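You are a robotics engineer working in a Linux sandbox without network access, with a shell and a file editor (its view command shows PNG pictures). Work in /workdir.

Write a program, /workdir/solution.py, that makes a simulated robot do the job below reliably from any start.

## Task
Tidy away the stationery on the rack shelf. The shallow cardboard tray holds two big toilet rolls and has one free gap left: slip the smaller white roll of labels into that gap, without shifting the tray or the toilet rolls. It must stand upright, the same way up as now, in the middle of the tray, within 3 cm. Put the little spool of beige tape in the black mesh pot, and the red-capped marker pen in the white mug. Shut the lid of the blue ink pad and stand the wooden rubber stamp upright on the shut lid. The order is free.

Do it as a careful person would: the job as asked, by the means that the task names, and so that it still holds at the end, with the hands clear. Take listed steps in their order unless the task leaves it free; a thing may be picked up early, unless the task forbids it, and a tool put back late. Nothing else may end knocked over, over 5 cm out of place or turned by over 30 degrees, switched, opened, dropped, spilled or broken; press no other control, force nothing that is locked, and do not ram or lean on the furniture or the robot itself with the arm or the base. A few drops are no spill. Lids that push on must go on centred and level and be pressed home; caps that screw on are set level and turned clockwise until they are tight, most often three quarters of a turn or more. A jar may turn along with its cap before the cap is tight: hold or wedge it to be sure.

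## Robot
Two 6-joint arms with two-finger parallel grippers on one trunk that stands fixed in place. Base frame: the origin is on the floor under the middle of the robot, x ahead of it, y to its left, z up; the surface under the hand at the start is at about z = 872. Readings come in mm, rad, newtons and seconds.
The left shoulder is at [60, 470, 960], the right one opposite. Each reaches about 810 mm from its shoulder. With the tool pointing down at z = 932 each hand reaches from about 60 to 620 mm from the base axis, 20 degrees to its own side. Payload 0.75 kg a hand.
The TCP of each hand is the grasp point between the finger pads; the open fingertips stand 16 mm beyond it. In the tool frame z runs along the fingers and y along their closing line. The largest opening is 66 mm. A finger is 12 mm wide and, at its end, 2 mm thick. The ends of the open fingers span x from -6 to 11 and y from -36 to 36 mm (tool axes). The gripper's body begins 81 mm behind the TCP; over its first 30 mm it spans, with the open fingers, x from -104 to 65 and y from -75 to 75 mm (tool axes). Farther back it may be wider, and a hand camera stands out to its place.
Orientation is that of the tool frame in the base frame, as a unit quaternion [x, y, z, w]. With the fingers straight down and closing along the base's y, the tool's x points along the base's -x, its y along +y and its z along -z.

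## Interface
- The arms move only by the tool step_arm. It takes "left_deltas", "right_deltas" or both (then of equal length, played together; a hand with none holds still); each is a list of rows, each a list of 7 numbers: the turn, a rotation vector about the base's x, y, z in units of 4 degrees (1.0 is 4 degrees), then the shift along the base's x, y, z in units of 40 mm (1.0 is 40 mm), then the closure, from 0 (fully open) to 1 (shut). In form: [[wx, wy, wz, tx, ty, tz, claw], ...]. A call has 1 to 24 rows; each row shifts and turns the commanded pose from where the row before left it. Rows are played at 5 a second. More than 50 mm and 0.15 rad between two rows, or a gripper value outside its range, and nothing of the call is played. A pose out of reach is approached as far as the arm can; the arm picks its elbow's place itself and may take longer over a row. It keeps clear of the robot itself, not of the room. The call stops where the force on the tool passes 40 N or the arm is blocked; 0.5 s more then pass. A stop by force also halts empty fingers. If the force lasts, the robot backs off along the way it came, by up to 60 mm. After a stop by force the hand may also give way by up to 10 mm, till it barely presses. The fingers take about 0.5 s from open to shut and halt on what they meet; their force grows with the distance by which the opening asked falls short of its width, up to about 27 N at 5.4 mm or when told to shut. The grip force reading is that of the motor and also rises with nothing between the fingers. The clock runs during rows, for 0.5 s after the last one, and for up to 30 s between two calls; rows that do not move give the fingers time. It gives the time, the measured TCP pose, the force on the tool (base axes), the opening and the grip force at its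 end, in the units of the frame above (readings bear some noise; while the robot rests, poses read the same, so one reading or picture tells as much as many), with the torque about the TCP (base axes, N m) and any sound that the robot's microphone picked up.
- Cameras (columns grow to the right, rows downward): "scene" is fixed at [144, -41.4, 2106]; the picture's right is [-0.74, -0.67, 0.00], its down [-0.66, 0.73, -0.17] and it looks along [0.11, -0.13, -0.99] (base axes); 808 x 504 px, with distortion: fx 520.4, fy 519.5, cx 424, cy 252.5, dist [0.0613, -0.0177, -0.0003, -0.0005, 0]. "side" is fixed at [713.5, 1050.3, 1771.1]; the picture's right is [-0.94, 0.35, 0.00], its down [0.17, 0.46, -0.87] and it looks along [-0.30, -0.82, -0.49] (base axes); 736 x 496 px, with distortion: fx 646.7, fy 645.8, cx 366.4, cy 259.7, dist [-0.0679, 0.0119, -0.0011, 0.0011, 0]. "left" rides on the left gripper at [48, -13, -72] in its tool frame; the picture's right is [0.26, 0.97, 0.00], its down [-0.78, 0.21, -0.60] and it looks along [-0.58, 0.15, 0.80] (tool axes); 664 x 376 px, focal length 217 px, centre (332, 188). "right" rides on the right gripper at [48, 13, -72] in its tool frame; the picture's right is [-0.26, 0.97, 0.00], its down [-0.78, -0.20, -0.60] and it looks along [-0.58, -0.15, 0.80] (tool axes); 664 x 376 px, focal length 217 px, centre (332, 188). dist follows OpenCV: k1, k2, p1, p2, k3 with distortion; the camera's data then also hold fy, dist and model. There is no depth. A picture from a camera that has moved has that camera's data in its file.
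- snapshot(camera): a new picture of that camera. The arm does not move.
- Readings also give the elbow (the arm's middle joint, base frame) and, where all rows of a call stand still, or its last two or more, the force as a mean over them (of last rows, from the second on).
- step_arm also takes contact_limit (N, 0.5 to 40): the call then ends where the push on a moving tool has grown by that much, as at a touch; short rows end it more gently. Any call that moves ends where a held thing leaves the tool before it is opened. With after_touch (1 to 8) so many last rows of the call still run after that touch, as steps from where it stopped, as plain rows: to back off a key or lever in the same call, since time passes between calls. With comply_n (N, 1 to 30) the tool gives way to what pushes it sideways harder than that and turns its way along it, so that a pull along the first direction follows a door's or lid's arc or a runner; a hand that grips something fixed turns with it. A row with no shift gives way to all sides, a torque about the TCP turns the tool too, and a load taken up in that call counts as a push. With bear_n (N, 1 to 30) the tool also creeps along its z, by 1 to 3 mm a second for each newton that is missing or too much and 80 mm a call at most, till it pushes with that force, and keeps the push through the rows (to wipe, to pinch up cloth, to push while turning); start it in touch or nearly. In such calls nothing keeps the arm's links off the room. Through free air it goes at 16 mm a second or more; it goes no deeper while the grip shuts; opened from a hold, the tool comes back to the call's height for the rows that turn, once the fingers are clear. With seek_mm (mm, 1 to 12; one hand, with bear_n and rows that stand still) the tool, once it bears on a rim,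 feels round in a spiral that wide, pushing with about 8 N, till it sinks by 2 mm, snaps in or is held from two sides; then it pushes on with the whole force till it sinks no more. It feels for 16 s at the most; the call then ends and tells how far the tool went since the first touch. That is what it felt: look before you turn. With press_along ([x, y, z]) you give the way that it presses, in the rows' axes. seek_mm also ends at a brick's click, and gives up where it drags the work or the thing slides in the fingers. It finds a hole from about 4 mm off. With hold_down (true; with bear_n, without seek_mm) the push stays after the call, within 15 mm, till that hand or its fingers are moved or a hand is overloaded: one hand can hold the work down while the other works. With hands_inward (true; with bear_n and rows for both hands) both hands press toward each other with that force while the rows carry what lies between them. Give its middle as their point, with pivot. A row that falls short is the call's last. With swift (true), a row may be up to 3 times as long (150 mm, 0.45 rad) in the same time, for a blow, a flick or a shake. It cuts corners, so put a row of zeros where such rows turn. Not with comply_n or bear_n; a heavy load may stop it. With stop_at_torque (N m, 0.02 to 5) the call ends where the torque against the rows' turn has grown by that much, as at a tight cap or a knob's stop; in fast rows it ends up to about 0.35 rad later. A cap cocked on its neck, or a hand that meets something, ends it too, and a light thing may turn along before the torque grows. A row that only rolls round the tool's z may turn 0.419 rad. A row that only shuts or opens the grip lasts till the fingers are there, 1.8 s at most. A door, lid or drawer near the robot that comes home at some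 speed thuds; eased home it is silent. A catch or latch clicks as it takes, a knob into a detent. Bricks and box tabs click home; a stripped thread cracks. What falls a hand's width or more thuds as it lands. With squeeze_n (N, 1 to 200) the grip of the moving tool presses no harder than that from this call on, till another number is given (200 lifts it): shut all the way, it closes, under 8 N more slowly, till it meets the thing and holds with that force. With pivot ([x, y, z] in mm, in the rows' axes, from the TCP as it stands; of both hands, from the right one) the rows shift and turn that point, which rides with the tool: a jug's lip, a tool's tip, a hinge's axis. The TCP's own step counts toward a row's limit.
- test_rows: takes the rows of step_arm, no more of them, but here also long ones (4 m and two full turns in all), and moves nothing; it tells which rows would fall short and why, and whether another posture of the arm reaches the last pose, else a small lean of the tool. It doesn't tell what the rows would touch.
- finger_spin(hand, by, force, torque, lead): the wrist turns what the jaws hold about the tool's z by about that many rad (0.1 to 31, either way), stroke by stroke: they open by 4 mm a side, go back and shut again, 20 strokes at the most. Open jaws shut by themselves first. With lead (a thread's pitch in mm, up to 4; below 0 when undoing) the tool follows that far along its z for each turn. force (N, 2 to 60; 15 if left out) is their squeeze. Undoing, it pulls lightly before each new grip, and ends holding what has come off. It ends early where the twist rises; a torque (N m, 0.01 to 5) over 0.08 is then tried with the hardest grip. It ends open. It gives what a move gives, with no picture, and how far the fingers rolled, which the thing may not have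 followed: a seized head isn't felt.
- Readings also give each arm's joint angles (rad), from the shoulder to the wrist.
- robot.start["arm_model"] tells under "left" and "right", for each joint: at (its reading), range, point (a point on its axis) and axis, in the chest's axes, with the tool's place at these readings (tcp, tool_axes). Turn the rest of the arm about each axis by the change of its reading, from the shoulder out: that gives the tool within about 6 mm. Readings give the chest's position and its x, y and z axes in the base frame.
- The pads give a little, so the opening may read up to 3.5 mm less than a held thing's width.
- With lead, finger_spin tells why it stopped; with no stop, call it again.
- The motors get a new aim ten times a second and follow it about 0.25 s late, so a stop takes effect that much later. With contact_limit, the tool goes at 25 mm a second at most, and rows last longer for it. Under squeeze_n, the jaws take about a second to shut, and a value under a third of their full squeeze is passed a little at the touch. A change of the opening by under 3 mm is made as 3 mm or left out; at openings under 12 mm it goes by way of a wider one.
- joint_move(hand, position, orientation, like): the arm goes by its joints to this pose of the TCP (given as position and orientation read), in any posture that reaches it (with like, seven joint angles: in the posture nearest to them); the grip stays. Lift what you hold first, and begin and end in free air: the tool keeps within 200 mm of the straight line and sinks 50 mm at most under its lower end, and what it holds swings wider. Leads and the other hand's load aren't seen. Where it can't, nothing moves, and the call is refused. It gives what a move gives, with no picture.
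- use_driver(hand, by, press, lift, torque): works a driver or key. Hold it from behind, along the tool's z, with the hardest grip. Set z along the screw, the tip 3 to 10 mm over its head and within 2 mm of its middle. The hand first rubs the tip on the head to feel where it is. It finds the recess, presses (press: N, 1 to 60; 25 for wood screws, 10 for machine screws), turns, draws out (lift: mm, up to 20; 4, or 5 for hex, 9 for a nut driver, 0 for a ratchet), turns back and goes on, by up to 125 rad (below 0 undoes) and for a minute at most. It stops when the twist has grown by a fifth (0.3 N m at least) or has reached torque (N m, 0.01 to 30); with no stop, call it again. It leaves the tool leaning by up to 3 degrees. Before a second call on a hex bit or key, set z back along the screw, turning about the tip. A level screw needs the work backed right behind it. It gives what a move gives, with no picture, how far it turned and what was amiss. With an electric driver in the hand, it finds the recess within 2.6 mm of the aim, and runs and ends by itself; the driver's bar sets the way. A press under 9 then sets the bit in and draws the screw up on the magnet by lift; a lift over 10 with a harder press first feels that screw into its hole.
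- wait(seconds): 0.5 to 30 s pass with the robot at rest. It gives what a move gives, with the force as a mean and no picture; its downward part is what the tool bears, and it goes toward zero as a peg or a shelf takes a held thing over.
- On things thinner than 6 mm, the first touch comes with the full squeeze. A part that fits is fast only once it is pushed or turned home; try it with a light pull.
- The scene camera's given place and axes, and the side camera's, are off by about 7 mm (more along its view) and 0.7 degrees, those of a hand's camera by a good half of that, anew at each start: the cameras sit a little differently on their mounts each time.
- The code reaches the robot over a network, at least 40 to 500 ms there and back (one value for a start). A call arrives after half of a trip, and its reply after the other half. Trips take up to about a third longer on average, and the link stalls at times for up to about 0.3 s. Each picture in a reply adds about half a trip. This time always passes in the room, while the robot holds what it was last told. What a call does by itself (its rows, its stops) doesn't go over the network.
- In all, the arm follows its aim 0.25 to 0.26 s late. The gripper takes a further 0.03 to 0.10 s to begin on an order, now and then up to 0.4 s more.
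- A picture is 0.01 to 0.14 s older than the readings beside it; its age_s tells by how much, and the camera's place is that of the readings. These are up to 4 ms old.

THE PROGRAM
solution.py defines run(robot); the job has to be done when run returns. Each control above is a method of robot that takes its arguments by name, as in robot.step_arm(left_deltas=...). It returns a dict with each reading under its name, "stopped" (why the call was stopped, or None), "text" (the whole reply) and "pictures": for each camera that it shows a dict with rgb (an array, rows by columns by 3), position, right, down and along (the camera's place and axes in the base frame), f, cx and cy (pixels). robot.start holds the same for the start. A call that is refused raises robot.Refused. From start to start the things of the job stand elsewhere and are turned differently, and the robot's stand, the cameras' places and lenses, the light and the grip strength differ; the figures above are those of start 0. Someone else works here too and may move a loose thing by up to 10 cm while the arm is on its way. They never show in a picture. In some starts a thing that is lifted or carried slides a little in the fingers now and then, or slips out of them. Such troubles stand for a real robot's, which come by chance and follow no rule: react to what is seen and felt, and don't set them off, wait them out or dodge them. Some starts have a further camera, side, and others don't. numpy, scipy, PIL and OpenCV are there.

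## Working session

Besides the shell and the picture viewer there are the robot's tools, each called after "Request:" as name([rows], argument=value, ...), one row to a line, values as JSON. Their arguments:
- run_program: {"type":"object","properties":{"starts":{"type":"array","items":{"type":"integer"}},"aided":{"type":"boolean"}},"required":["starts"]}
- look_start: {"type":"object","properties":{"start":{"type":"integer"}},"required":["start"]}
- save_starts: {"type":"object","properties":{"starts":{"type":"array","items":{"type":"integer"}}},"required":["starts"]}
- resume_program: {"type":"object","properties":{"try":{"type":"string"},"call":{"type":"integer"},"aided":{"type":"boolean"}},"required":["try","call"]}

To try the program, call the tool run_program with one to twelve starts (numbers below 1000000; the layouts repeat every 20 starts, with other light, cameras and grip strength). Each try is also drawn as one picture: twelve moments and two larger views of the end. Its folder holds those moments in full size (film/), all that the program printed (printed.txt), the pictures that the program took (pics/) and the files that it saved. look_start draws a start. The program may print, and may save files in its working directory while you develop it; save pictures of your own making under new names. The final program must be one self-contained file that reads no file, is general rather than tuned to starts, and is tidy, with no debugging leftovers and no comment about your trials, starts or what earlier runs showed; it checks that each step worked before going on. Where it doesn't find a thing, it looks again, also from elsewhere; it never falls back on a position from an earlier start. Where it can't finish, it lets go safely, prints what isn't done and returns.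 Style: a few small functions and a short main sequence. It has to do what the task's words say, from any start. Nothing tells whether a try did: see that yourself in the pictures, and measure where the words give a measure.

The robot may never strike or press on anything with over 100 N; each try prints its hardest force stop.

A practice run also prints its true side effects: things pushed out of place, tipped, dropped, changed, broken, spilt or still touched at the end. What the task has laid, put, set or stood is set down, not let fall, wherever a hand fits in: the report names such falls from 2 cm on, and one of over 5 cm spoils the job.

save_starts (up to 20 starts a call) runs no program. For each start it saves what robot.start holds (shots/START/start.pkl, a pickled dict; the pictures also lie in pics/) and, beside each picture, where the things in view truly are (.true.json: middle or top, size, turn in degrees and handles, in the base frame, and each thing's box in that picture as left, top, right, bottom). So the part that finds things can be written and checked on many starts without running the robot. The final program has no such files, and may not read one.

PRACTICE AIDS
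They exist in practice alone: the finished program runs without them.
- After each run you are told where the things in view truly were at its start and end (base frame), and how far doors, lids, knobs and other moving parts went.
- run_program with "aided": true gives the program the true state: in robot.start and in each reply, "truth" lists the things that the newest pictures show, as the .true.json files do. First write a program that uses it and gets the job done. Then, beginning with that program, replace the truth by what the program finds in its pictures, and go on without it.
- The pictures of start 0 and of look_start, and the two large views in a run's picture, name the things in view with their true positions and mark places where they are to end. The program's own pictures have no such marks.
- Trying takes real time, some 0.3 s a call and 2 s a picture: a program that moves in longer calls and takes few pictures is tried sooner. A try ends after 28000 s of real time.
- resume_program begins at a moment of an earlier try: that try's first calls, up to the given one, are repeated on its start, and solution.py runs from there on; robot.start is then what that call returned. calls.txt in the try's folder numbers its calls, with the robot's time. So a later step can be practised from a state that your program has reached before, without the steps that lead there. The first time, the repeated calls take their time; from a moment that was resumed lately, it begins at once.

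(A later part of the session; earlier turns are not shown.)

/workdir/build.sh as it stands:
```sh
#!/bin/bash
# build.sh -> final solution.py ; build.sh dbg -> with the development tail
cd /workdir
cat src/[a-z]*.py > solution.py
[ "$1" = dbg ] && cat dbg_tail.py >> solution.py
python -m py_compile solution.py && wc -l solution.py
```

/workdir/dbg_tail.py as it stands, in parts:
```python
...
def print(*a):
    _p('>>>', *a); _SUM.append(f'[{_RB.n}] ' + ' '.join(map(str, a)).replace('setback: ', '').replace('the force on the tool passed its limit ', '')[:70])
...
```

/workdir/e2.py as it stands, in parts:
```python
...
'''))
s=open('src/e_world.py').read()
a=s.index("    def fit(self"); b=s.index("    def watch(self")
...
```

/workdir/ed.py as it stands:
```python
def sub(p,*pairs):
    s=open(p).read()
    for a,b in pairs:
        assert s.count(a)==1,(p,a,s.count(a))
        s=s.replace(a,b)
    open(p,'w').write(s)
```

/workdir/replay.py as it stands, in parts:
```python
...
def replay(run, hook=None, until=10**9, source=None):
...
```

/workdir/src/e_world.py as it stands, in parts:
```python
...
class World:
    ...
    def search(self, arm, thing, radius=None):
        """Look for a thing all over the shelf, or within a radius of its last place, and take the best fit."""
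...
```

```bash
cd /workdir && cat src/g_job.py dbg_tail.py
```

```text
# ---------------------------------------------------------------- the job

def labels_are_in_gap(world):
    world.sweep(world.rolls)
    world.inspect(world.labels)
    pose = np.linalg.inv(world.pose(world.tray)) @ world.pose(world.labels)
    return np.hypot(*pose[:2, 3]) < 27 and pose[2, 3] < 10 and pose[2, 2] > 0.98


def put_labels_in_gap(world):
    """One finger goes into the core. The roll comes in from the side where the gap widens."""
    def goal(values, _):
        return world.pose(world.tray) @ frame((0, 17, 4.5), about_z(values[0])), 0
    grasps = [all_round(pinch((-1.2, side * 22, 40), 0, depth=16)) for side in (-1, 1)]
    direction = UP + 0.3 * world.pose(world.tray)[:3, 1]
    Errand(world, world.labels, world.rolls[0], grasps, 38, 24, goal, [(-np.pi, np.pi)], direction).run()


def holds(world, container, thing, zone, colour, area):
    """Whether a thing is not to be seen on the shelf, while its colour shows in the container."""
    for _ in range(2):
        if not thing.missing:
            return False
        thing.stowed = False
        arm = world.inspect(container)
        pose = np.linalg.inv(arm.camera()) @ world.pose(container)
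        if thing.missing and world.view.area(placed(pose, zone), colour) > area:
            thing.stowed = True
            return True
    return False


def stow(world, thing, container, grasps, opening, width, stem, least_fall):
    """Lower a thing into a container as far as the hand fits. `stem(grasp)` is the frame at its lower end."""
    def goal(values, grasp):
        yaw, lean_x, lean_y, x, y, fall = values
        foot = world.pose(container)[:3, 3] + (x, y, container.hollow[1] + 1 + fall)
        pose = frame(foot, spin((lean_x, lean_y, 0)) @ about_z(yaw)) @ np.linalg.inv(stem(grasp))
        return pose, 0.6 * fall + 2 * max(fall - 38, 0) + 12 * np.hypot(lean_x, lean_y) + 0.3 * np.hypot(x, y)
    bounds = [(-np.pi, np.pi), (-0.35, 0.35), (-0.35, 0.35), (-14, 14), (-14, 14), (least_fall, 46)]
    Errand(world, thing, container, grasps, opening, width, goal, bounds).run()
    thing.missing = True


def tape_is_in_pot(world):
    return holds(world, world.pot, world.tape, lathe((30, 10), (30, 35)), BEIGE, 300)


def put_tape_in_pot(world):
    """The spool is held by its upper pin, so that the fingers follow it into the pot."""
    grasps = [all_round(pinch((0, 0, 32 + 5 * np.cos(tilt) + 5 * np.sin(tilt)), 0, tilt), 10 * tilt)
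              for tilt in np.array([10, 20, 30, 40]) * DEG]
    stow(world, world.tape, world.pot, grasps, 18, 6.5, lambda _: np.eye(4), 18)


def pen_is_in_mug(world):
    return holds(world, world.mug, world.pen, lathe((35, 95), (65, 125), (35, 140)), RED, 40)


def put_pen_in_mug(world):
    """The pen is taken aslant near one end, so that the other end can hang down."""
    def stem(grasp):
        x, turn = (110.6, -90) if grasp[0, 3] < 44 else (-23, 90)
        return frame((x, 0, PEN_AXIS), about_y(turn * DEG))

    def grasp_at(x, tilt, roll, lean):
        pose = frame(PEN_AXIS * UP, about_x(lean)) @ pinch((x, 0, 0), np.pi * (x > 44), tilt, roll, depth=16)
        lowest = placed(pose, np.vstack(finger_hulls(17)))[:, 2].min()
        return pose @ frame((0, 0, (1.5 - lowest) / pose[2, 2])), 8 * roll + 40 * abs(lean)
    grasps = [[grasp_at(x, tilt * DEG, roll, lean * DEG) for lean in range(-24, 25, 8)]
              for x, tilt, roll in product((14, 76, -6, 94), (20, 31, 42, 8), (0, np.pi))]
    stow(world, world.pen, world.mug, grasps, 32, 17, stem, 2)


def lid_angle(world):
    return next(angle for angle, parts in PAD_FORMS.items() if parts is world.pad.parts)


def lid_is_shut(world):
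    world.search(world.inspect(world.pad), world.pad, 95)
    if world.pad_place is None:
        world.pad_place = world.pose(world.pad)
    return lid_angle(world) == SHUT


def right_pad(world):
    """Pinch the lid's side wall, and lead the pad back to its place with the lid upright."""
    def way(side, roll, slant, share):
        start, axes = world.pose(world.pad), about_x(-slant) @ about_z(roll + np.pi / 2)
        grasp = frame((side * 53.2, -44, 5 - 4.9 * np.sin(slant)) - axes @ (5.3, 0, 16), axes)
        back = share * between(start, world.pad_place)
        return [shifted(moved(start, k * back), 2 * bool(k) * UP) @ lid_frame(angle + k * (UPRIGHT - angle)) @ grasp
                for k in np.linspace(0, 1, 19)]

    def cost(arm, *values):
        poses, risk = way(*values), risks[arm]
        ends = risk(way_in(arm, poses[0], (80, 40, 0))) + risk(way_in(arm, poses[-1], (80, 40, 0)))
        return ends + risk(poses[::3]) + 30 * (1 - values[-1])
    angle, planned = lid_angle(world), world.pose(world.pad)
    risks = {arm: risk_meter(world, arm, 16, [world.pad]) for arm in world.arms}
    plans = product(world.arms, (-1, 1), (0, np.pi), np.arange(20, 57, 6) * DEG, (1, 0.85, 0.7))
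    risk, arm, *values = min(((cost(*plan), *plan) for plan in plans), key=lambda plan: plan[0])
    if risk > 1.5 * TOO_RISKY:
        raise Setback('no safe way to take the lid')

    def before(gap):
        return way(*values)[0] @ frame((0, 0, -gap))
    world.use(arm).travel(before(30))
    arm.grip(16)
    for gap in (30, 12, 0):
        arm.settle(before(gap), 12 if gap else 4)
        world.watch(arm, world.pad, planned)
    poses = way(*values)
    arm.grip(0)
    arm.follow([arm.chain.within_reach(pose) for pose in poses])
    world.expect(world.pad, moved(planned, values[-1] * between(planned, world.pad_place)), (5, 5, 0.3, 0.1, 0.1, 5))
    world.pad.parts = PAD_FORMS[UPRIGHT]
    arm.grip(16)
    arm.line(arm.pose() @ frame((0, 0, -30)), 6)
    arm.withdraw()


def shut_lid(world):
    """The shut fingertips come down behind the lid and lead it round its hinge."""
    def arc(values):
        tips = [placed(world.pose(world.pad) @ lid_frame(angle), (0, -54, 8)) for angle in np.linspace(122, 0, 21)]
        return [pinch(tip + 5 * np.sin(values[1]) * UP, *values, depth=16) for tip in tips]

    def cost(values):
        poses = arc(values)
        return 20 * values[1] + past_pad(way_in(arm, poses[0], PICK_HEIGHTS)) + past_others(poses[::4])
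    arm, planned = min(world.arms, key=lambda arm: world.distance(arm, world.pad)), world.pose(world.pad)
    astray = between(world.pad_place, planned)
    if lid_angle(world) == FLAT or np.linalg.norm(astray[:3]) > 38 or abs(astray[5]) > 22 * DEG:
        return right_pad(world)
    past_pad, past_others = risk_meter(world, arm, 0), risk_meter(world, arm, 0, [world.pad])
    risk, values = minimise(cost, [(-np.pi, np.pi), (0, 0.7), (-np.pi, np.pi)])
    if risk > TOO_RISKY:
        raise Setback('no safe way to the lid')
    world.use(arm).travel(shifted(arc(values)[0], PICK_HEIGHTS[0] * UP))
    arm.grip(0)
    for height in (55, 30, 0):
        arm.settle(shifted(arc(values)[0], height * UP), 12, 2)
        world.watch(arm, world.pad, planned)
    arm.follow([arm.chain.within_reach(pose) for pose in arc(values)])
    arm.line(arc(values)[-1])
    world.pad.parts = PAD_FORMS[SHUT]
    arm.withdraw()


def stamp_is_on_lid(world):
    if not lid_is_shut(world):
        raise Setback('the lid is not shut')
    world.inspect(world.stamp)
    pose = np.linalg.inv(world.pose(world.pad)) @ world.pose(world.stamp)
    return np.hypot(*pose[:2, 3]) < 20 and pose[2, 3] > 8 and pose[2, 2] > 0.98


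def stand_stamp_on_lid(world):
    def goal(values, _):
        return world.pose(world.pad) @ frame((0, 0, 17), about_z(values[0])), 4 * abs(np.sin(values[0]))
    grasps = [all_round(pinch((0, 0, 60), 0, tilt, depth=3), 20 * tilt) for tilt in np.array([0, 12, 24, 36, 48]) * DEG]
    Errand(world, world.stamp, world.pad, grasps, 56, 29, goal, [(-np.pi, np.pi)]).run()


STEPS = (('the label roll is not in the gap', labels_are_in_gap, put_labels_in_gap),
         ('the tape is not in the pot', tape_is_in_pot, put_tape_in_pot),
         ('the lid is not shut', lid_is_shut, shut_lid),
         ('the stamp is not on the lid', stamp_is_on_lid, stand_stamp_on_lid),
         ('the pen is not in the mug', pen_is_in_mug, put_pen_in_mug))


def achieve(world, is_done, do, tries=5):
    """Do a step until a look shows that it is done."""
    for left in range(tries, -1, -1):
        try:
            if is_done(world):
                return True
            if left:
                do(world)
        except Setback as setback:
            print('setback:', setback)
            succeeds(world.working.withdraw)
            if isinstance(setback, Lost):
                break
    return False


def run(robot):
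    world = World(robot)
    succeeds(world.sweep, world.things)
    for _ in ('do', 'make sure'):
        undone = [complaint for complaint, is_done, do in STEPS if not achieve(world, is_done, do)]
    succeeds(world.working.travel, world.working.home)
    print('not done: ' + '; '.join(undone) if undone else 'all done')


# ======================= development only =======================
import pickle as _pk, time as _tm, builtins as _bi
np.set_printoptions(precision=1, suppress=True, linewidth=220)
_LOG, _FOCUS, _SUM = [], [], []
_F = open('dbg.txt', 'w')
def _p(*a): _bi.print(*a, file=_F, flush=True)
def print(*a):
    _p('>>>', *a); _SUM.append(f'[{_RB.n}] ' + ' '.join(map(str, a)).replace('setback: ', '').replace('the force on the tool passed its limit ', '')[:70])
_NAMES = {'label roll': 'label roll', 'tape spool': 'tape roll on its spool', 'mesh pot': 'pen pot', 'mug': 'mug', 'marker pen': 'marker pen', 'stamp': 'rubber stamp', 'ink pad': 'ink pad', 'toilet roll': 'toilet roll'}
class _Rob:
    def __init__(s, r): s.r = r; s.start = r.start; s.Refused = r.Refused; s.n = 0; s.truth = None; s.t = 0
    def step_arm(s, **k):
        s.n += 1; r = s.r.step_arm(**k); s.t = r['time']; s.last = r
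        _LOG.append(('step', k, r))
        extra = [l for l in r['text'].split('\n') if not l.startswith(('time', 'left_', 'right_', 'chest', 'left joints', 'right joints', 'truth', 'stops so far'))]
        if extra: _p(f'   [{s.n}] t={s.t}', ' | '.join(extra)[:260])
        return r
    def snapshot(s, camera):
        s.n += 1; r = s.r.snapshot(camera=camera); s.truth = r.get('truth'); s.pic = r['pictures'][camera]
        _LOG.append(('snap', camera, r)); return r
def _overlay(w, arm, shown):
    im = np.ascontiguousarray(arm.robot.pic['rgb'][:, :, ::-1]); v = w.view
    for t, p in w.scene((), arm.camera()):
        o = Outline(v, t, p, w.scene([t], arm.camera()))
        if len(o.points):
            for u in v.pixels(o.points):
                if abs(u).max() < 3000: cv2.circle(im, tuple(np.round(u).astype(int)), 0, (0, 255, 0) if t in shown else (0, 0, 255), -1)
    cv2.putText(im, str(arm.robot.n), (4, 370), 0, .7, (0, 255, 255), 2)
    cv2.imwrite(f'ov_{arm.robot.n:03d}.jpg', im, [cv2.IMWRITE_JPEG_QUALITY, 92])
_look = World.look
def look(w, arm):
    t0 = _tm.time(); shown, absent = _look(w, arm); rb = arm.robot; out = []
    for t in shown + absent:
        sup, sh = w.outline(t, arm.camera()).support()
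        out.append(f"{'' if t in shown else '!'}{t.name[:4]} {sup[0]:.2f}/{sh[0]:.1f}".replace('0.', '.') + (f'@{lid_angle(w)}' if t is w.pad else ''))
    _p(f'[{rb.n}] {arm.side[0]}{arm.calibrations} {arm.pose()[:3,3].round()} w{arm.opening:.0f} {_tm.time()-t0:.0f}s:', ' '.join(out))
    out = []
    for t in _FOCUS if rb.truth else ():
        c = [x for x in rb.truth if x['name'] == _NAMES[t.name]]
        if c and t.base is not None:
            P = w.pose(t); mid = placed(P, {'marker pen': (43.8, 0, 9), 'stamp': (0, 0, 39), 'tape spool': (0, 0, 21), 'label roll': (0, 0, 26), 'mesh pot': (0, 0, 49), 'mug': (0, 0, 47), 'ink pad': (0, 0, 7), 'toilet roll': (0, 0, 53)}[t.name])
            c = min(c, key=lambda x: np.linalg.norm(x['centre'] - mid)); ce = np.array(c['centre'])
            if t.name == 'mug': ce = ce - about_z(c['yaw'] * DEG)[:, 0] * 19
            out.append(f"{t.name[:4]} {ce.round()} tilt {c.get('tilt')}/{np.degrees(np.arccos(min(P[2,2],1))):.0f} err {mid-ce}")
    if out: _p('        T', ' | '.join(out))
    _overlay(w, arm, shown); return shown, absent
World.look = look
_choose = Errand.choose
def choose(s):
    _FOCUS[:] = [s.thing, s.target]; t0 = _tm.time(); arm, g, v = _choose(s); P = s.world.pose(s.thing) @ g
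    _p(f'== {s.thing.name}: {arm.side} tool z {(P[:3,2]*100).round()} q {np.degrees(arm.solve(P)).round()} ({_tm.time()-t0:.0f}s)'); return arm, g, v
Errand.choose = choose
_min = minimise
def minimise(c, b, *a):
    f, x = _min(c, b, *a); _p(f'      plan {f:.1f}', x.round(2).tolist()); return f, x
_grip = Arm.grip
def grip(s, o):
    _grip(s, o); _p(f"   [{s.robot.n}] grip {o} -> {s.opening}")
Arm.grip = grip
_settle = Arm.settle
def settle(s, g, *a):
    n = s.robot.n; _settle(s, g, *a); _p(f"   [{s.robot.n}] settle x{s.robot.n-n} err {between(s.chain.within_reach(g), s.pose())[:3]} F{np.round(s.robot.last[s.side+'_wrist_force'])}")
Arm.settle = settle
_area = View.area
def area(s, c, col):
    a = _area(s, c, col); _p(f'      area {a:.0f}'); return a
View.area = area
_run = run
def run(robot):
    global _RB
    _RB = _Rob(robot); t0 = _tm.time()
    try: _run(_RB)
    finally:
        _bi.print('; '.join(_SUM)[-700:], '| real', round(_tm.time() - t0))
        _pk.dump((robot.start, _LOG), open('log.pkl', 'wb'))
```

```bash
cd /workdir && cat pb.py replay.py nud.py ed.py && ls runs && nproc
```

```text
"""planning benchmark from the true layouts: python pb.py steps starts [nudge seed]"""
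import pickle,sys,glob,json,time,numpy as np
np.set_printoptions(precision=2,suppress=True,linewidth=200)
ns={}; exec(compile(''.join(open(f).read() for f in sorted(glob.glob('/workdir/src/[a-z]*.py'))),'sol','exec'),ns); RUN=ns.pop('run'); globals().update(ns)
def truth(s):
    T={}
    for f in sorted(glob.glob(f'/workdir/shots/{s}/pics/*.true.json')):
        for t in json.load(open(f))['things']:
            if 'centre' in t: T[(t['name'],tuple(t['centre']))]=t
    return list(T.values())
class Rob:
    def __init__(s,st): s.start=st
def build(s):
    st=pickle.load(open(f'/workdir/shots/{s}/start.pkl','rb')); w=World(Rob(st)); T=truth(s)
    def get(n): return [t for t in T if t['name']==n]
    def put(th,t,off=0,dy=0): w.expect(th,frame((*t['centre'][:2],SHELF),about_z((t['yaw']+dy)*DEG))@frame((off,0,0)),np.zeros(6))
    for r,t in zip(w.rolls,get('toilet roll')): put(r,t)
    put(w.labels,get('label roll')[0]); put(w.tape,get('tape roll on its spool')[0]); put(w.pot,get('pen pot')[0]); put(w.mug,get('mug')[0],-19)
    put(w.pen,get('marker pen')[0],-43.8,180); put(w.stamp,get('rubber stamp')[0]); put(w.pad,get('ink pad')[0])
    return w
def nudge(w,th,rng):
    for _ in range(100):
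        a=rng.uniform(0,2*np.pi); p=w.pose(th); p=frame(p[:3,3]+rng.uniform(50,100)*np.array([np.cos(a),np.sin(a),0]),about_z(rng.uniform(-.5,.5))@p[:3,:3])
        pts=placed(p,skin(th.hulls(),8))
        if pts[:,0].min()>200 and all(o.distance(placed(np.linalg.inv(q),pts)).min()>3 for o,q in w.scene([th])+[(w.rack,frame(SHELF*UP))]): break
    w.expect(th,p,np.zeros(6))
OUT=[]
def fake_run(e):
    t0=time.time()
    try: arm,g,v=e.choose()
    except Setback as s: OUT.append('FAIL'); return
    w=e.world; P=w.pose(e.thing)@g; pick=ns['risk_meter'](w,arm,e.opening,[e.thing])(way_in(arm,P,PICK_HEIGHTS)); pl=e.placing_cost(arm,g)(v); Q=e.goal(v,g)[0]@g
    tl=lambda P: np.degrees(np.arccos(-P[2,2]))
    OUT.append(f'{arm.side[0]} pick {pick:.0f} t{tl(P):.0f} o{arm.chain.overreach(P):.0f} | place {pl:.0f} t{tl(Q):.0f} o{arm.chain.overreach(Q):.0f} q{np.degrees(arm.solve(Q)).round().astype(int)} v{v} {time.time()-t0:.0f}s')
Errand.run=fake_run
if __name__=='__main__':
    steps=sys.argv[1].split(','); starts=eval(sys.argv[2]); seed=int(sys.argv[3]) if len(sys.argv)>3 else 0
    for s in starts:
        w=build(s); rng=np.random.default_rng(seed*100+s)
        for name,th,f in (('labels',w.labels,put_labels_in_gap),('tape',w.tape,put_tape_in_pot),('stamp',w.stamp,stand_stamp_on_lid),('pen',w.pen,put_pen_in_mug)):
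            if name=='stamp': w.pad.parts=PAD_FORMS[0]
            if name in steps:
                if seed: nudge(w,th,rng)
                OUT.clear(); f(w); print(s,name,*OUT,flush=True)
            if name=='labels': w.expect(th,w.pose(w.tray)@frame((0,15,4)),np.zeros(6))
            if name=='tape': th.missing=True
            if name=='stamp': w.expect(th,w.pose(w.pad)@frame((0,0,15)),np.zeros(6))
"""replay(run, hook): re-runs the run's own solution.py on its log; hook(ns, world, arm, n, truth) after every look. Plans are read from dbg.txt order-independently by recomputation."""
import pickle, sys, numpy as np, glob
np.set_printoptions(precision=1, suppress=True, linewidth=200)
class End(BaseException): pass
def replay(run, hook=None, until=10**9, source=None):
    st, L = pickle.load(open(f'/workdir/runs/{run}/log.pkl', 'rb'))
    src = source or open(f'/workdir/runs/{run}/solution.py').read().split('# ======================= development only')[0]
    ns = {}; exec(compile(src, 'sol', 'exec'), ns)
    class R:
        start = st; n = 0
        class Refused(Exception): pass
        def nxt(s, kind):
            if s.n >= min(until, len(L)): raise End
            k, a, r = L[s.n]; s.n += 1
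            assert k == kind, (s.n, k, kind); s.last = r; return r
        def step_arm(s, **k): return s.nxt('step')
        def snapshot(s, camera): return s.nxt('snap')
    rb = R(); look = ns['World'].look; box = {}
    def lk(w, arm):
        box['w'] = w; out = look(w, arm)
        if hook: hook(ns, w, arm, rb.n, {t['name']: t for t in rb.last.get('truth') or []})
        return out
    ns['World'].look = lk
    try: ns['run'](rb)
    except End: pass
    return ns, box['w']
import pickle,glob,sys,numpy as np
for f in sorted(sum((glob.glob(f'/workdir/runs/{p}*/log.pkl') for p in sys.argv[1:]),[])):
    st,L=pickle.load(open(f,'rb')); last={}; held=-9; out=[]; pos={}
    for n,(k,a,r,*_) in enumerate(L,1):
        if k=='step':
            for s in ('left','right'):
                if s+'_deltas' in a:
                    pos=np.array(r[s+'_position'])
                    if a[s+'_deltas'][-1][6]==1 and r[s+'_grip_width']>2.5: held=n
            if 'left the tool' in r['text'] or 'thud' in r['text']: out.append(f"[{n}]{'SLIP' if 'left the tool' in r['text'] else 'thud'}@z{pos[2]-872:.0f}")
        for t in r.get('truth') or []:
            if t['name'] in ('label roll','tape roll on its spool','pen pot','marker pen','mug','rubber stamp','ink pad'):
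                c=np.array(t['centre'])
                if t['name'] in last:
                    n0,c0,y0=last[t['name']]
                    if np.linalg.norm(c-c0)>6 and (held<n0-1 or t['name'] in ('pen pot','mug','ink pad')): out.append(f"[{n0}-{n}]{t['name'][:9]} {np.linalg.norm(c-c0):.0f}mm {(t['yaw']-y0+180)%360-180:.0f}deg")
                last[t['name']]=(n,c,t['yaw'])
    print(f.split('/')[-2],'; '.join(out)[:420])
def sub(p,*pairs):
    s=open(p).read()
    for a,b in pairs:
        assert s.count(a)==1,(p,a,s.count(a))
        s=s.replace(a,b)
    open(p,'w').write(s)
002_start0
003_start0
003_start3
003_start9
004_start9
005_start1
005_start11
005_start12
005_start13
005_start15
005_start16
005_start3
005_start5
005_start7
005_start9
006_start9
007_start3
007_start9
008_start3
008_start9
009_start0
009_start1
009_start2
009_start3
010_start2
010_start4
010_start5
010_start6
010_start7
010_start8
011_start8
012_start8
013_start8
2
```

```bash
cd /workdir && export OMP_NUM_THREADS=1 && (nohup python pb.py labels,tape,stamp,pen "range(20)" 1 > my/pb_n1.txt 2>&1 &) ; echo started
```

```text
started
```

Request:
run_program(starts=[5,6,7,8], aided=true)

```text
start 5: the program crashed; ended at 2 s after 2 calls; force stops 0; side effects: none; picture: runs/014_start5/film.png
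truly, at the start (base frame, mm): label roll middle [320.0, -336.0, 898.0], turned -107.0 degrees; delivery tray top [470.0, -289.0, 876.0], turned -90.0 degrees; tape roll on its spool middle [326.0, -239.0, 893.0], turned -180.0 degrees; pen pot middle [562.0, -16.0, 921.0], turned 169.0 degrees; marker pen middle [338.0, -511.0, 881.0], turned -5.0 degrees; mug middle [534.0, -562.0, 919.0], turned -22.0 degrees; ink pad lid middle [383.0, 26.0, 916.0], turned to 100.2 degrees (shut 0.0, open 180.0); rubber stamp middle [285.0, -150.0, 911.0], turned -88.0 degrees; ink pad middle [364.0, 71.0, 879.0], turned -158.0 degrees; toilet roll middle [470.0, -199.0, 925.0], turned -90.0 degrees; toilet roll middle [470.0, -379.0, 925.0], turned -90.0 degrees; cardboard tray middle [470.0, -289.0, 887.0], turned -90.0 degrees; day pad pack middle [660.0, -290.0, 914.0], turned -87.0 degrees; long pad pack middle [659.0, -146.0, 913.0], turned -92.0 degrees
truly, at the end (base frame, mm): label roll middle [320.0, -336.0, 898.0], turned -107.0 degrees; delivery tray top [470.0, -289.0, 876.0], turned -90.0 degrees; tape roll on its spool middle [326.0, -239.0, 893.0], turned -180.0 degrees; pen pot middle [562.0, -16.0, 921.0], turned 169.0 degrees; marker pen middle [338.0, -511.0, 881.0], turned -5.0 degrees; mug middle [534.0, -562.0, 919.0], turned -22.0 degrees; ink pad lid middle [383.0, 26.0, 916.0], turned to 100.2 degrees (shut 0.0, open 180.0); rubber stamp middle [285.0, -150.0, 911.0], turned -88.0 degrees; ink pad middle [364.0, 71.0, 879.0], turned -158.0 degrees; toilet roll middle [470.0, -199.0, 925.0], turned -90.0 degrees; toilet roll middle [470.0, -379.0, 925.0], turned -90.0 degrees; cardboard tray middle [470.0, -289.0, 887.0], turned -90.0 degrees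; day pad pack middle [660.0, -290.0, 914.0], turned -87.0 degrees; long pad pack middle [659.0, -146.0, 913.0], turned -92.0 degrees; day pad pack middle [731.0, -295.0, 913.0], turned -88.0 degrees; long pad pack middle [714.0, -147.0, 913.0], turned -93.0 degrees
truly, parts that move: ink pad lid turns from 0 (shut) to 180 (open) degrees: 100.2 at the start, 100.2 to 100.2 on the way, 100.2 at the end
 | real 3
Traceback (most recent call last):
  File "solution.py", line 1284, in run
    try: _run(_RB)
         ~~~~^^^^^
  File "solution.py", line 1206, in run
    succeeds(world.sweep, world.things)
    ~~~~~~~~^^^^^^^^^^^^^^^^^^^^^^^^^^^
  File "solution.py", line 431, in succeeds
    action(*arguments)
    ~~~~~~^^^^^^^^^^^^
  File "solution.py", line 814, in sweep
    self.look(arm)
    ~~~~~~~~~^^^^^
  File "solution.py", line 1244, in look
    t0 = _tm.time(); shown, absent = _look(w, arm); rb = arm.robot; out = []
                                     ~~~~~^^^^^^^^
  File "solution.py", line 773, in look
    shown += [thing] * self.search(arm, thing)
             ~~~~~~~~^~~~~~~~~~~~~~~~~~~~~~~~~
TypeError: can't multiply sequence by non-int of type 'numpy.bool'

start 6: the program crashed; ended at 2 s after 2 calls; force stops 0; side effects: none; picture: runs/014_start6/film.png
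truly, at the start (base frame, mm): label roll middle [340.0, -343.0, 898.0], turned 94.0 degrees; delivery tray top [470.0, -314.0, 876.0], turned -90.0 degrees; tape roll on its spool middle [274.0, -203.0, 893.0], turned 37.0 degrees; pen pot middle [540.0, -62.0, 921.0], turned -112.0 degrees; marker pen middle [405.0, -551.0, 881.0], turned -83.0 degrees; mug middle [497.0, -558.0, 919.0], turned 109.0 degrees; ink pad lid middle [358.0, 71.0, 916.0], turned to 100.2 degrees (shut 0.0, open 180.0); rubber stamp middle [303.0, -54.0, 911.0], turned 4.0 degrees; ink pad middle [367.0, 23.0, 879.0], turned 11.0 degrees; toilet roll middle [470.0, -224.0, 925.0], turned -90.0 degrees; toilet roll middle [470.0, -404.0, 925.0], turned -90.0 degrees; cardboard tray middle [470.0, -314.0, 887.0], turned -90.0 degrees; day pad pack middle [660.0, -315.0, 914.0], turned -87.0 degrees; long pad pack middle [659.0, -171.0, 913.0], turned -92.0 degrees
truly, at the end (base frame, mm): label roll middle [340.0, -343.0, 898.0], turned 94.0 degrees; delivery tray top [470.0, -314.0, 876.0], turned -90.0 degrees; tape roll on its spool middle [274.0, -203.0, 893.0], turned 37.0 degrees; pen pot middle [540.0, -62.0, 921.0], turned -112.0 degrees; marker pen middle [405.0, -551.0, 881.0], turned -83.0 degrees; mug middle [497.0, -558.0, 919.0], turned 109.0 degrees; ink pad lid middle [358.0, 71.0, 916.0], turned to 100.2 degrees (shut 0.0, open 180.0); rubber stamp middle [303.0, -54.0, 911.0], turned 4.0 degrees; ink pad middle [367.0, 23.0, 879.0], turned 11.0 degrees; toilet roll middle [470.0, -224.0, 925.0], turned -90.0 degrees; toilet roll middle [470.0, -404.0, 925.0], turned -90.0 degrees; cardboard tray middle [470.0, -314.0, 887.0], turned -90.0 degrees; day pad pack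 middle [660.0, -315.0, 914.0], turned -87.0 degrees; long pad pack middle [659.0, -171.0, 913.0], turned -92.0 degrees; day pad pack middle [731.0, -320.0, 913.0], turned -88.0 degrees; long pad pack middle [714.0, -172.0, 913.0], turned -93.0 degrees
truly, parts that move: ink pad lid turns from 0 (shut) to 180 (open) degrees: 100.2 at the start, 100.2 to 100.2 on the way, 100.2 at the end
 | real 3
Traceback (most recent call last):
  File "solution.py", line 1284, in run
    try: _run(_RB)
         ~~~~^^^^^
  File "solution.py", line 1206, in run
    succeeds(world.sweep, world.things)
    ~~~~~~~~^^^^^^^^^^^^^^^^^^^^^^^^^^^
  File "solution.py", line 431, in succeeds
    action(*arguments)
    ~~~~~~^^^^^^^^^^^^
  File "solution.py", line 814, in sweep
    self.look(arm)
    ~~~~~~~~~^^^^^
  File "solution.py", line 1244, in look
    t0 = _tm.time(); shown, absent = _look(w, arm); rb = arm.robot; out = []
                                     ~~~~~^^^^^^^^
  File "solution.py", line 773, in look
    shown += [thing] * self.search(arm, thing)
             ~~~~~~~~^~~~~~~~~~~~~~~~~~~~~~~~~
TypeError: can't multiply sequence by non-int of type 'numpy.bool'

start 7: the program crashed; ended at 3 s after 2 calls; force stops 0; side effects: none; picture: runs/014_start7/film.png
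truly, at the start (base frame, mm): label roll middle [273.0, -349.0, 898.0], turned 161.0 degrees; delivery tray top [470.0, -320.0, 876.0], turned -90.0 degrees; tape roll on its spool middle [265.0, -257.0, 893.0], turned 32.0 degrees; pen pot middle [541.0, -103.0, 921.0], turned -80.0 degrees; marker pen middle [359.0, -388.0, 881.0], turned -94.0 degrees; mug middle [452.0, -538.0, 919.0], turned -176.0 degrees; ink pad lid middle [490.0, 91.0, 916.0], turned to 100.2 degrees (shut 0.0, open 180.0); rubber stamp middle [397.0, -76.0, 911.0], turned 50.0 degrees; ink pad middle [460.0, 52.0, 879.0], turned -37.0 degrees; toilet roll middle [470.0, -230.0, 925.0], turned -90.0 degrees; toilet roll middle [470.0, -410.0, 925.0], turned -90.0 degrees; cardboard tray middle [470.0, -320.0, 887.0], turned -90.0 degrees; day pad pack middle [660.0, -321.0, 914.0], turned -87.0 degrees
truly, at the end (base frame, mm): label roll middle [273.0, -349.0, 898.0], turned 161.0 degrees; delivery tray top [470.0, -320.0, 876.0], turned -90.0 degrees; tape roll on its spool middle [265.0, -257.0, 893.0], turned 32.0 degrees; pen pot middle [541.0, -103.0, 921.0], turned -80.0 degrees; marker pen middle [359.0, -388.0, 881.0], turned -94.0 degrees; mug middle [452.0, -538.0, 919.0], turned -176.0 degrees; ink pad lid middle [490.0, 91.0, 916.0], turned to 100.2 degrees (shut 0.0, open 180.0); rubber stamp middle [397.0, -76.0, 911.0], turned 50.0 degrees; ink pad middle [460.0, 52.0, 879.0], turned -37.0 degrees; toilet roll middle [470.0, -230.0, 925.0], turned -90.0 degrees; toilet roll middle [470.0, -410.0, 925.0], turned -90.0 degrees; cardboard tray middle [470.0, -320.0, 887.0], turned -90.0 degrees; day pad pack middle [660.0, -321.0, 914.0], turned -87.0 degrees; long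 pad pack middle [659.0, -177.0, 913.0], turned -92.0 degrees; day pad pack middle [731.0, -326.0, 913.0], turned -88.0 degrees; long pad pack middle [714.0, -178.0, 913.0], turned -93.0 degrees
truly, parts that move: ink pad lid turns from 0 (shut) to 180 (open) degrees: 100.2 at the start, 100.2 to 100.2 on the way, 100.2 at the end
 | real 3
Traceback (most recent call last):
  File "solution.py", line 1284, in run
    try: _run(_RB)
         ~~~~^^^^^
  File "solution.py", line 1206, in run
    succeeds(world.sweep, world.things)
    ~~~~~~~~^^^^^^^^^^^^^^^^^^^^^^^^^^^
  File "solution.py", line 431, in succeeds
    action(*arguments)
    ~~~~~~^^^^^^^^^^^^
  File "solution.py", line 814, in sweep
    self.look(arm)
    ~~~~~~~~~^^^^^
  File "solution.py", line 1244, in look
    t0 = _tm.time(); shown, absent = _look(w, arm); rb = arm.robot; out = []
                                     ~~~~~^^^^^^^^
  File "solution.py", line 773, in look
    shown += [thing] * self.search(arm, thing)
             ~~~~~~~~^~~~~~~~~~~~~~~~~~~~~~~~~
TypeError: can't multiply sequence by non-int of type 'numpy.bool'

start 8: the program crashed; ended at 2 s after 2 calls; force stops 0; side effects: none; picture: runs/014_start8/film.png
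truly, at the start (base frame, mm): label roll middle [299.0, -302.0, 898.0], turned 140.0 degrees; delivery tray top [470.0, -280.0, 876.0], turned -90.0 degrees; tape roll on its spool middle [275.0, -158.0, 893.0], turned 0.0 degrees; pen pot middle [533.0, -31.0, 921.0], turned -104.0 degrees; marker pen middle [313.0, -517.0, 881.0], turned -25.0 degrees; mug middle [516.0, -576.0, 919.0], turned -149.0 degrees; ink pad lid middle [346.0, 115.0, 916.0], turned to 100.2 degrees (shut 0.0, open 180.0); rubber stamp middle [350.0, -85.0, 911.0], turned -79.0 degrees; ink pad middle [309.0, 147.0, 879.0], turned -131.0 degrees; toilet roll middle [470.0, -370.0, 925.0], turned -90.0 degrees; toilet roll middle [470.0, -190.0, 925.0], turned -90.0 degrees; cardboard tray middle [470.0, -280.0, 887.0], turned -90.0 degrees; day pad pack middle [660.0, -281.0, 914.0], turned -87.0 degrees; family pad pack middle [619.0, 255.0, 924.0], turned -93.0 degrees
truly, at the end (base frame, mm): label roll middle [299.0, -302.0, 898.0], turned 140.0 degrees; delivery tray top [470.0, -280.0, 876.0], turned -90.0 degrees; tape roll on its spool middle [275.0, -158.0, 893.0], turned 0.0 degrees; pen pot middle [533.0, -31.0, 921.0], turned -104.0 degrees; marker pen middle [313.0, -517.0, 881.0], turned -25.0 degrees; mug middle [516.0, -576.0, 919.0], turned -149.0 degrees; ink pad lid middle [346.0, 115.0, 916.0], turned to 100.2 degrees (shut 0.0, open 180.0); rubber stamp middle [350.0, -85.0, 911.0], turned -79.0 degrees; ink pad middle [309.0, 147.0, 879.0], turned -131.0 degrees; toilet roll middle [470.0, -370.0, 925.0], turned -90.0 degrees; toilet roll middle [470.0, -190.0, 925.0], turned -90.0 degrees; cardboard tray middle [470.0, -280.0, 887.0], turned -90.0 degrees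; day pad pack middle [660.0, -281.0, 914.0], turned -87.0 degrees; long pad pack middle [659.0, -137.0, 913.0], turned -92.0 degrees; day pad pack middle [731.0, -286.0, 913.0], turned -88.0 degrees; long pad pack middle [714.0, -138.0, 913.0], turned -93.0 degrees
truly, parts that move: ink pad lid turns from 0 (shut) to 180 (open) degrees: 100.2 at the start, 100.2 to 100.2 on the way, 100.2 at the end
 | real 3
Traceback (most recent call last):
  File "solution.py", line 1284, in run
    try: _run(_RB)
         ~~~~^^^^^
  File "solution.py", line 1206, in run
    succeeds(world.sweep, world.things)
    ~~~~~~~~^^^^^^^^^^^^^^^^^^^^^^^^^^^
  File "solution.py", line 431, in succeeds
    action(*arguments)
    ~~~~~~^^^^^^^^^^^^
  File "solution.py", line 814, in sweep
    self.look(arm)
    ~~~~~~~~~^^^^^
  File "solution.py", line 1244, in look
    t0 = _tm.time(); shown, absent = _look(w, arm); rb = arm.robot; out = []
                                     ~~~~~^^^^^^^^
  File "solution.py", line 773, in look
    shown += [thing] * self.search(arm, thing)
             ~~~~~~~~^~~~~~~~~~~~~~~~~~~~~~~~~
TypeError: can't multiply sequence by non-int of type 'numpy.bool'
```

```bash
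cd /workdir && export OMP_NUM_THREADS=1 && python - <<'E'
from ed import sub
sub('src/e_world.py',("""                shown += [thing] * self.search(arm, thing)
                continue""","""                shown += [thing] if self.search(arm, thing) else []
                continue"""))
E
./build.sh dbg
cat > smoke.py <<'E'
"""replays a log through the present source as far as the calls agree in kind"""
import sys,glob,traceback
from replay import *
src=''.join(open(f).read() for f in sorted(glob.glob('/workdir/src/[a-z]*.py')))
def hook(ns,w,arm,n,T): print(n,end=' ',flush=True)
try: replay(sys.argv[1],hook,int(sys.argv[2]),src)
except AssertionError as e: print('diverged',e)
E
time python smoke.py 010_start4 80; cat my/pb_n1.txt
```

```text
1287 solution.py
2 4 6 8 10 12 15 18 22 25 29 32 34 diverged (36, 'snap', 'step')
0 labels r pick 0 t0 o-250 | place 33 t0 o-102 q[ 30  21  85   0  73 -61] v[-1.39] 2s
0 tape r pick 1 t40 o-185 | place 36 t36 o-11 q[43 44 48 -3 52  4] v[-2.1  -0.04  0.05  1.33  1.09 37.91] 15s
0 stamp l pick 0 t24 o-44 | place 2 t24 o-90 q[-58  23  81  25  70 -82] v[3.13] 3s
0 pen r pick 7 t31 o-342 | place 5 t58 o-257 q[-43  -4 126  67  65  67] v[-2.54 -0.01  0.01 -0.01  0.01  2.07] 5s
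1 labels r pick 0 t0 o-256 | place 36 t0 o-101 q[ 24  22  85   0  74 116] v[-0.91] 2s
1 tape r pick 1 t30 o-118 | place 35 t33 o-11 q[43 43 48  0 56  0] v[-3.09  0.04 -0.04  4.85  4.74 37.38] 24s
1 stamp l pick 2 t24 o-26 | place 2 t24 o-144 q[-42  13  98 -21  54  55] v[3.13] 2s
1 pen r pick 0 t8 o-343 | place 5 t82 o-148 q[-30  27  99  87  80  55] v[ 0.95 -0.    0.   -0.01 -0.01  2.04] 7s
real	0m19.082s
user	0m18.544s
sys	0m0.250s
```

Request:
run_program(starts=[5,6,7,8], aided=true)

```text
start 5: the program ran to its end; ended at 414 s after 202 calls; force stops 0; side effects: none; picture: runs/015_start5/film.png
truly, at the start (base frame, mm): label roll middle [320.0, -336.0, 898.0], turned -107.0 degrees; delivery tray top [470.0, -289.0, 876.0], turned -90.0 degrees; tape roll on its spool middle [326.0, -239.0, 893.0], turned -180.0 degrees; pen pot middle [562.0, -16.0, 921.0], turned 169.0 degrees; marker pen middle [338.0, -511.0, 881.0], turned -5.0 degrees; mug middle [534.0, -562.0, 919.0], turned -22.0 degrees; ink pad lid middle [383.0, 26.0, 916.0], turned to 100.2 degrees (shut 0.0, open 180.0); rubber stamp middle [285.0, -150.0, 911.0], turned -88.0 degrees; ink pad middle [364.0, 71.0, 879.0], turned -158.0 degrees; toilet roll middle [470.0, -199.0, 925.0], turned -90.0 degrees; toilet roll middle [470.0, -379.0, 925.0], turned -90.0 degrees; cardboard tray middle [470.0, -289.0, 887.0], turned -90.0 degrees; day pad pack middle [660.0, -290.0, 914.0], turned -87.0 degrees; long pad pack middle [659.0, -146.0, 913.0], turned -92.0 degrees
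truly, at the end (base frame, mm): label roll middle [453.0, -289.0, 902.0], turned 165.0 degrees; tape roll on its spool middle [563.0, -24.0, 896.0], turned 103.0 degrees; pen pot middle [562.0, -16.0, 921.0], turned 169.0 degrees; marker pen middle [517.0, -555.0, 946.0], turned 33.0 degrees; mug middle [534.0, -562.0, 919.0], turned -22.0 degrees; ink pad lid middle [364.0, 72.0, 887.0], turned to -0.0 degrees (shut 0.0, open 180.0); rubber stamp middle [366.0, 74.0, 928.0], turned -89.0 degrees; ink pad middle [364.0, 72.0, 879.0], turned -158.0 degrees; toilet roll middle [470.0, -379.0, 925.0], turned -90.0 degrees; cardboard tray middle [470.0, -289.0, 887.0], turned -90.0 degrees; toilet roll middle [470.0, -199.0, 925.0], turned -90.0 degrees
truly, parts that move: ink pad lid turns from 0 (shut) to 180 (open) degrees: 100.2 at the start, -0 to 100.2 on the way, -0 at the end; bench scale tare button slides from 0 (shut) to 2 (open) mm: -0 at the start, -0 to -0 on the way, -0 at the end; scanner power switch turns from -10 (shut) to 10 (open) degrees: -10 at the start, -10 to -10 on the way, -10 at the end
[202] all done | real 398

start 6: the program ran to its end; ended at 339 s after 198 calls; force stops 0; side effects: none; picture: runs/015_start6/film.png
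truly, at the start (base frame, mm): label roll middle [340.0, -343.0, 898.0], turned 94.0 degrees; delivery tray top [470.0, -314.0, 876.0], turned -90.0 degrees; tape roll on its spool middle [274.0, -203.0, 893.0], turned 37.0 degrees; pen pot middle [540.0, -62.0, 921.0], turned -112.0 degrees; marker pen middle [405.0, -551.0, 881.0], turned -83.0 degrees; mug middle [497.0, -558.0, 919.0], turned 109.0 degrees; ink pad lid middle [358.0, 71.0, 916.0], turned to 100.2 degrees (shut 0.0, open 180.0); rubber stamp middle [303.0, -54.0, 911.0], turned 4.0 degrees; ink pad middle [367.0, 23.0, 879.0], turned 11.0 degrees; toilet roll middle [470.0, -224.0, 925.0], turned -90.0 degrees; toilet roll middle [470.0, -404.0, 925.0], turned -90.0 degrees; cardboard tray middle [470.0, -314.0, 887.0], turned -90.0 degrees; day pad pack middle [660.0, -315.0, 914.0], turned -87.0 degrees; long pad pack middle [659.0, -171.0, 913.0], turned -92.0 degrees
truly, at the end (base frame, mm): label roll middle [457.0, -314.0, 902.0], turned 105.0 degrees; tape roll on its spool middle [535.0, -68.0, 896.0], turned -110.0 degrees; pen pot middle [540.0, -62.0, 921.0], turned -112.0 degrees; marker pen middle [502.0, -573.0, 946.0], turned 46.0 degrees; mug middle [497.0, -558.0, 919.0], turned 109.0 degrees; ink pad lid middle [367.0, 24.0, 887.0], turned to -0.0 degrees (shut 0.0, open 180.0); rubber stamp middle [368.0, 26.0, 928.0], turned 9.0 degrees; ink pad middle [367.0, 24.0, 879.0], turned 11.0 degrees; toilet roll middle [470.0, -404.0, 925.0], turned -90.0 degrees; cardboard tray middle [470.0, -314.0, 887.0], turned -90.0 degrees; toilet roll middle [470.0, -224.0, 925.0], turned -90.0 degrees
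truly, parts that move: ink pad lid turns from 0 (shut) to 180 (open) degrees: 100.2 at the start, -0 to 100.2 on the way, -0 at the end; bench scale tare button slides from 0 (shut) to 2 (open) mm: -0 at the start, -0 to -0 on the way, -0 at the end; scanner power switch turns from -10 (shut) to 10 (open) degrees: -10 at the start, -10 to -10 on the way, -10 at the end
[198] all done | real 365

start 7: the program ran to its end; ended at 445 s after 218 calls; force stops 0; side effects: none; picture: runs/015_start7/film.png
truly, at the start (base frame, mm): label roll middle [273.0, -349.0, 898.0], turned 161.0 degrees; delivery tray top [470.0, -320.0, 876.0], turned -90.0 degrees; tape roll on its spool middle [265.0, -257.0, 893.0], turned 32.0 degrees; pen pot middle [541.0, -103.0, 921.0], turned -80.0 degrees; marker pen middle [359.0, -388.0, 881.0], turned -94.0 degrees; mug middle [452.0, -538.0, 919.0], turned -176.0 degrees; ink pad lid middle [490.0, 91.0, 916.0], turned to 100.2 degrees (shut 0.0, open 180.0); rubber stamp middle [397.0, -76.0, 911.0], turned 50.0 degrees; ink pad middle [460.0, 52.0, 879.0], turned -37.0 degrees; toilet roll middle [470.0, -230.0, 925.0], turned -90.0 degrees; toilet roll middle [470.0, -410.0, 925.0], turned -90.0 degrees; cardboard tray middle [470.0, -320.0, 887.0], turned -90.0 degrees; day pad pack middle [660.0, -321.0, 914.0], turned -87.0 degrees
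truly, at the end (base frame, mm): label roll middle [449.0, -321.0, 902.0], turned 177.0 degrees; tape roll on its spool middle [535.0, -109.0, 896.0], turned 16.0 degrees; pen pot middle [541.0, -103.0, 921.0], turned -80.0 degrees; marker pen middle [471.0, -539.0, 946.0], turned 31.0 degrees; mug middle [452.0, -538.0, 919.0], turned -176.0 degrees; ink pad lid middle [460.0, 51.0, 887.0], turned to -0.0 degrees (shut 0.0, open 180.0); rubber stamp middle [464.0, 52.0, 928.0], turned 108.0 degrees; ink pad middle [460.0, 51.0, 879.0], turned -37.0 degrees; toilet roll middle [470.0, -410.0, 925.0], turned -90.0 degrees; cardboard tray middle [470.0, -320.0, 887.0], turned -90.0 degrees; toilet roll middle [470.0, -230.0, 925.0], turned -90.0 degrees
truly, parts that move: ink pad lid turns from 0 (shut) to 180 (open) degrees: 100.2 at the start, -0 to 100.2 on the way, -0 at the end; bench scale tare button slides from 0 (shut) to 2 (open) mm: -0 at the start, -0 to -0 on the way, -0 at the end; soap pump slides from 0 (shut) to 13 (open) mm: -0 at the start, -0 to -0 on the way, -0 at the end; scanner power switch turns from -10 (shut) to 10 (open) degrees: -10 at the start, -10 to -10 on the way, -10 at the end
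[95] the ink pad has moved; [218] all done | real 423

start 8: the program ran to its end; ended at 436 s after 229 calls; force stops 0; side effects: none; picture: runs/015_start8/film.png
truly, at the start (base frame, mm): label roll middle [299.0, -302.0, 898.0], turned 140.0 degrees; delivery tray top [470.0, -280.0, 876.0], turned -90.0 degrees; tape roll on its spool middle [275.0, -158.0, 893.0], turned 0.0 degrees; pen pot middle [533.0, -31.0, 921.0], turned -104.0 degrees; marker pen middle [313.0, -517.0, 881.0], turned -25.0 degrees; mug middle [516.0, -576.0, 919.0], turned -149.0 degrees; ink pad lid middle [346.0, 115.0, 916.0], turned to 100.2 degrees (shut 0.0, open 180.0); rubber stamp middle [350.0, -85.0, 911.0], turned -79.0 degrees; ink pad middle [309.0, 147.0, 879.0], turned -131.0 degrees; toilet roll middle [470.0, -370.0, 925.0], turned -90.0 degrees; toilet roll middle [470.0, -190.0, 925.0], turned -90.0 degrees; cardboard tray middle [470.0, -280.0, 887.0], turned -90.0 degrees; day pad pack middle [660.0, -281.0, 914.0], turned -87.0 degrees; family pad pack middle [619.0, 255.0, 924.0], turned -93.0 degrees
truly, at the end (base frame, mm): label roll middle [452.0, -279.0, 902.0], turned -47.0 degrees; tape roll on its spool middle [536.0, -39.0, 896.0], turned 104.0 degrees; pen pot middle [533.0, -31.0, 921.0], turned -104.0 degrees; marker pen middle [530.0, -565.0, 946.0], turned 29.0 degrees; mug middle [516.0, -576.0, 919.0], turned -149.0 degrees; ink pad lid middle [308.0, 147.0, 887.0], turned to -0.0 degrees (shut 0.0, open 180.0); rubber stamp middle [306.0, 145.0, 928.0], turned -129.0 degrees; ink pad middle [308.0, 147.0, 879.0], turned -131.0 degrees; toilet roll middle [470.0, -370.0, 925.0], turned -90.0 degrees;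 cardboard tray middle [470.0, -280.0, 887.0], turned -90.0 degrees; toilet roll middle [470.0, -190.0, 925.0], turned -90.0 degrees; family pad pack middle [619.0, 255.0, 924.0], turned -93.0 degrees
truly, parts that move: ink pad lid turns from 0 (shut) to 180 (open) degrees: 100.2 at the start, -0 to 100.2 on the way, -0 at the end; bench scale tare button slides from 0 (shut) to 2 (open) mm: -0 at the start, -0 to -0 on the way, -0 at the end; soap pump slides from 0 (shut) to 13 (open) mm: -0 at the start, -0 to -0 on the way, -0 at the end; scanner power switch turns from -10 (shut) to 10 (open) degrees: -10 at the start, -10 to -10 on the way, -10 at the end
[170] the marker pen has slipped out of the fingers; [170] the marker pen has to be taken again; [229] all done | real 427
```

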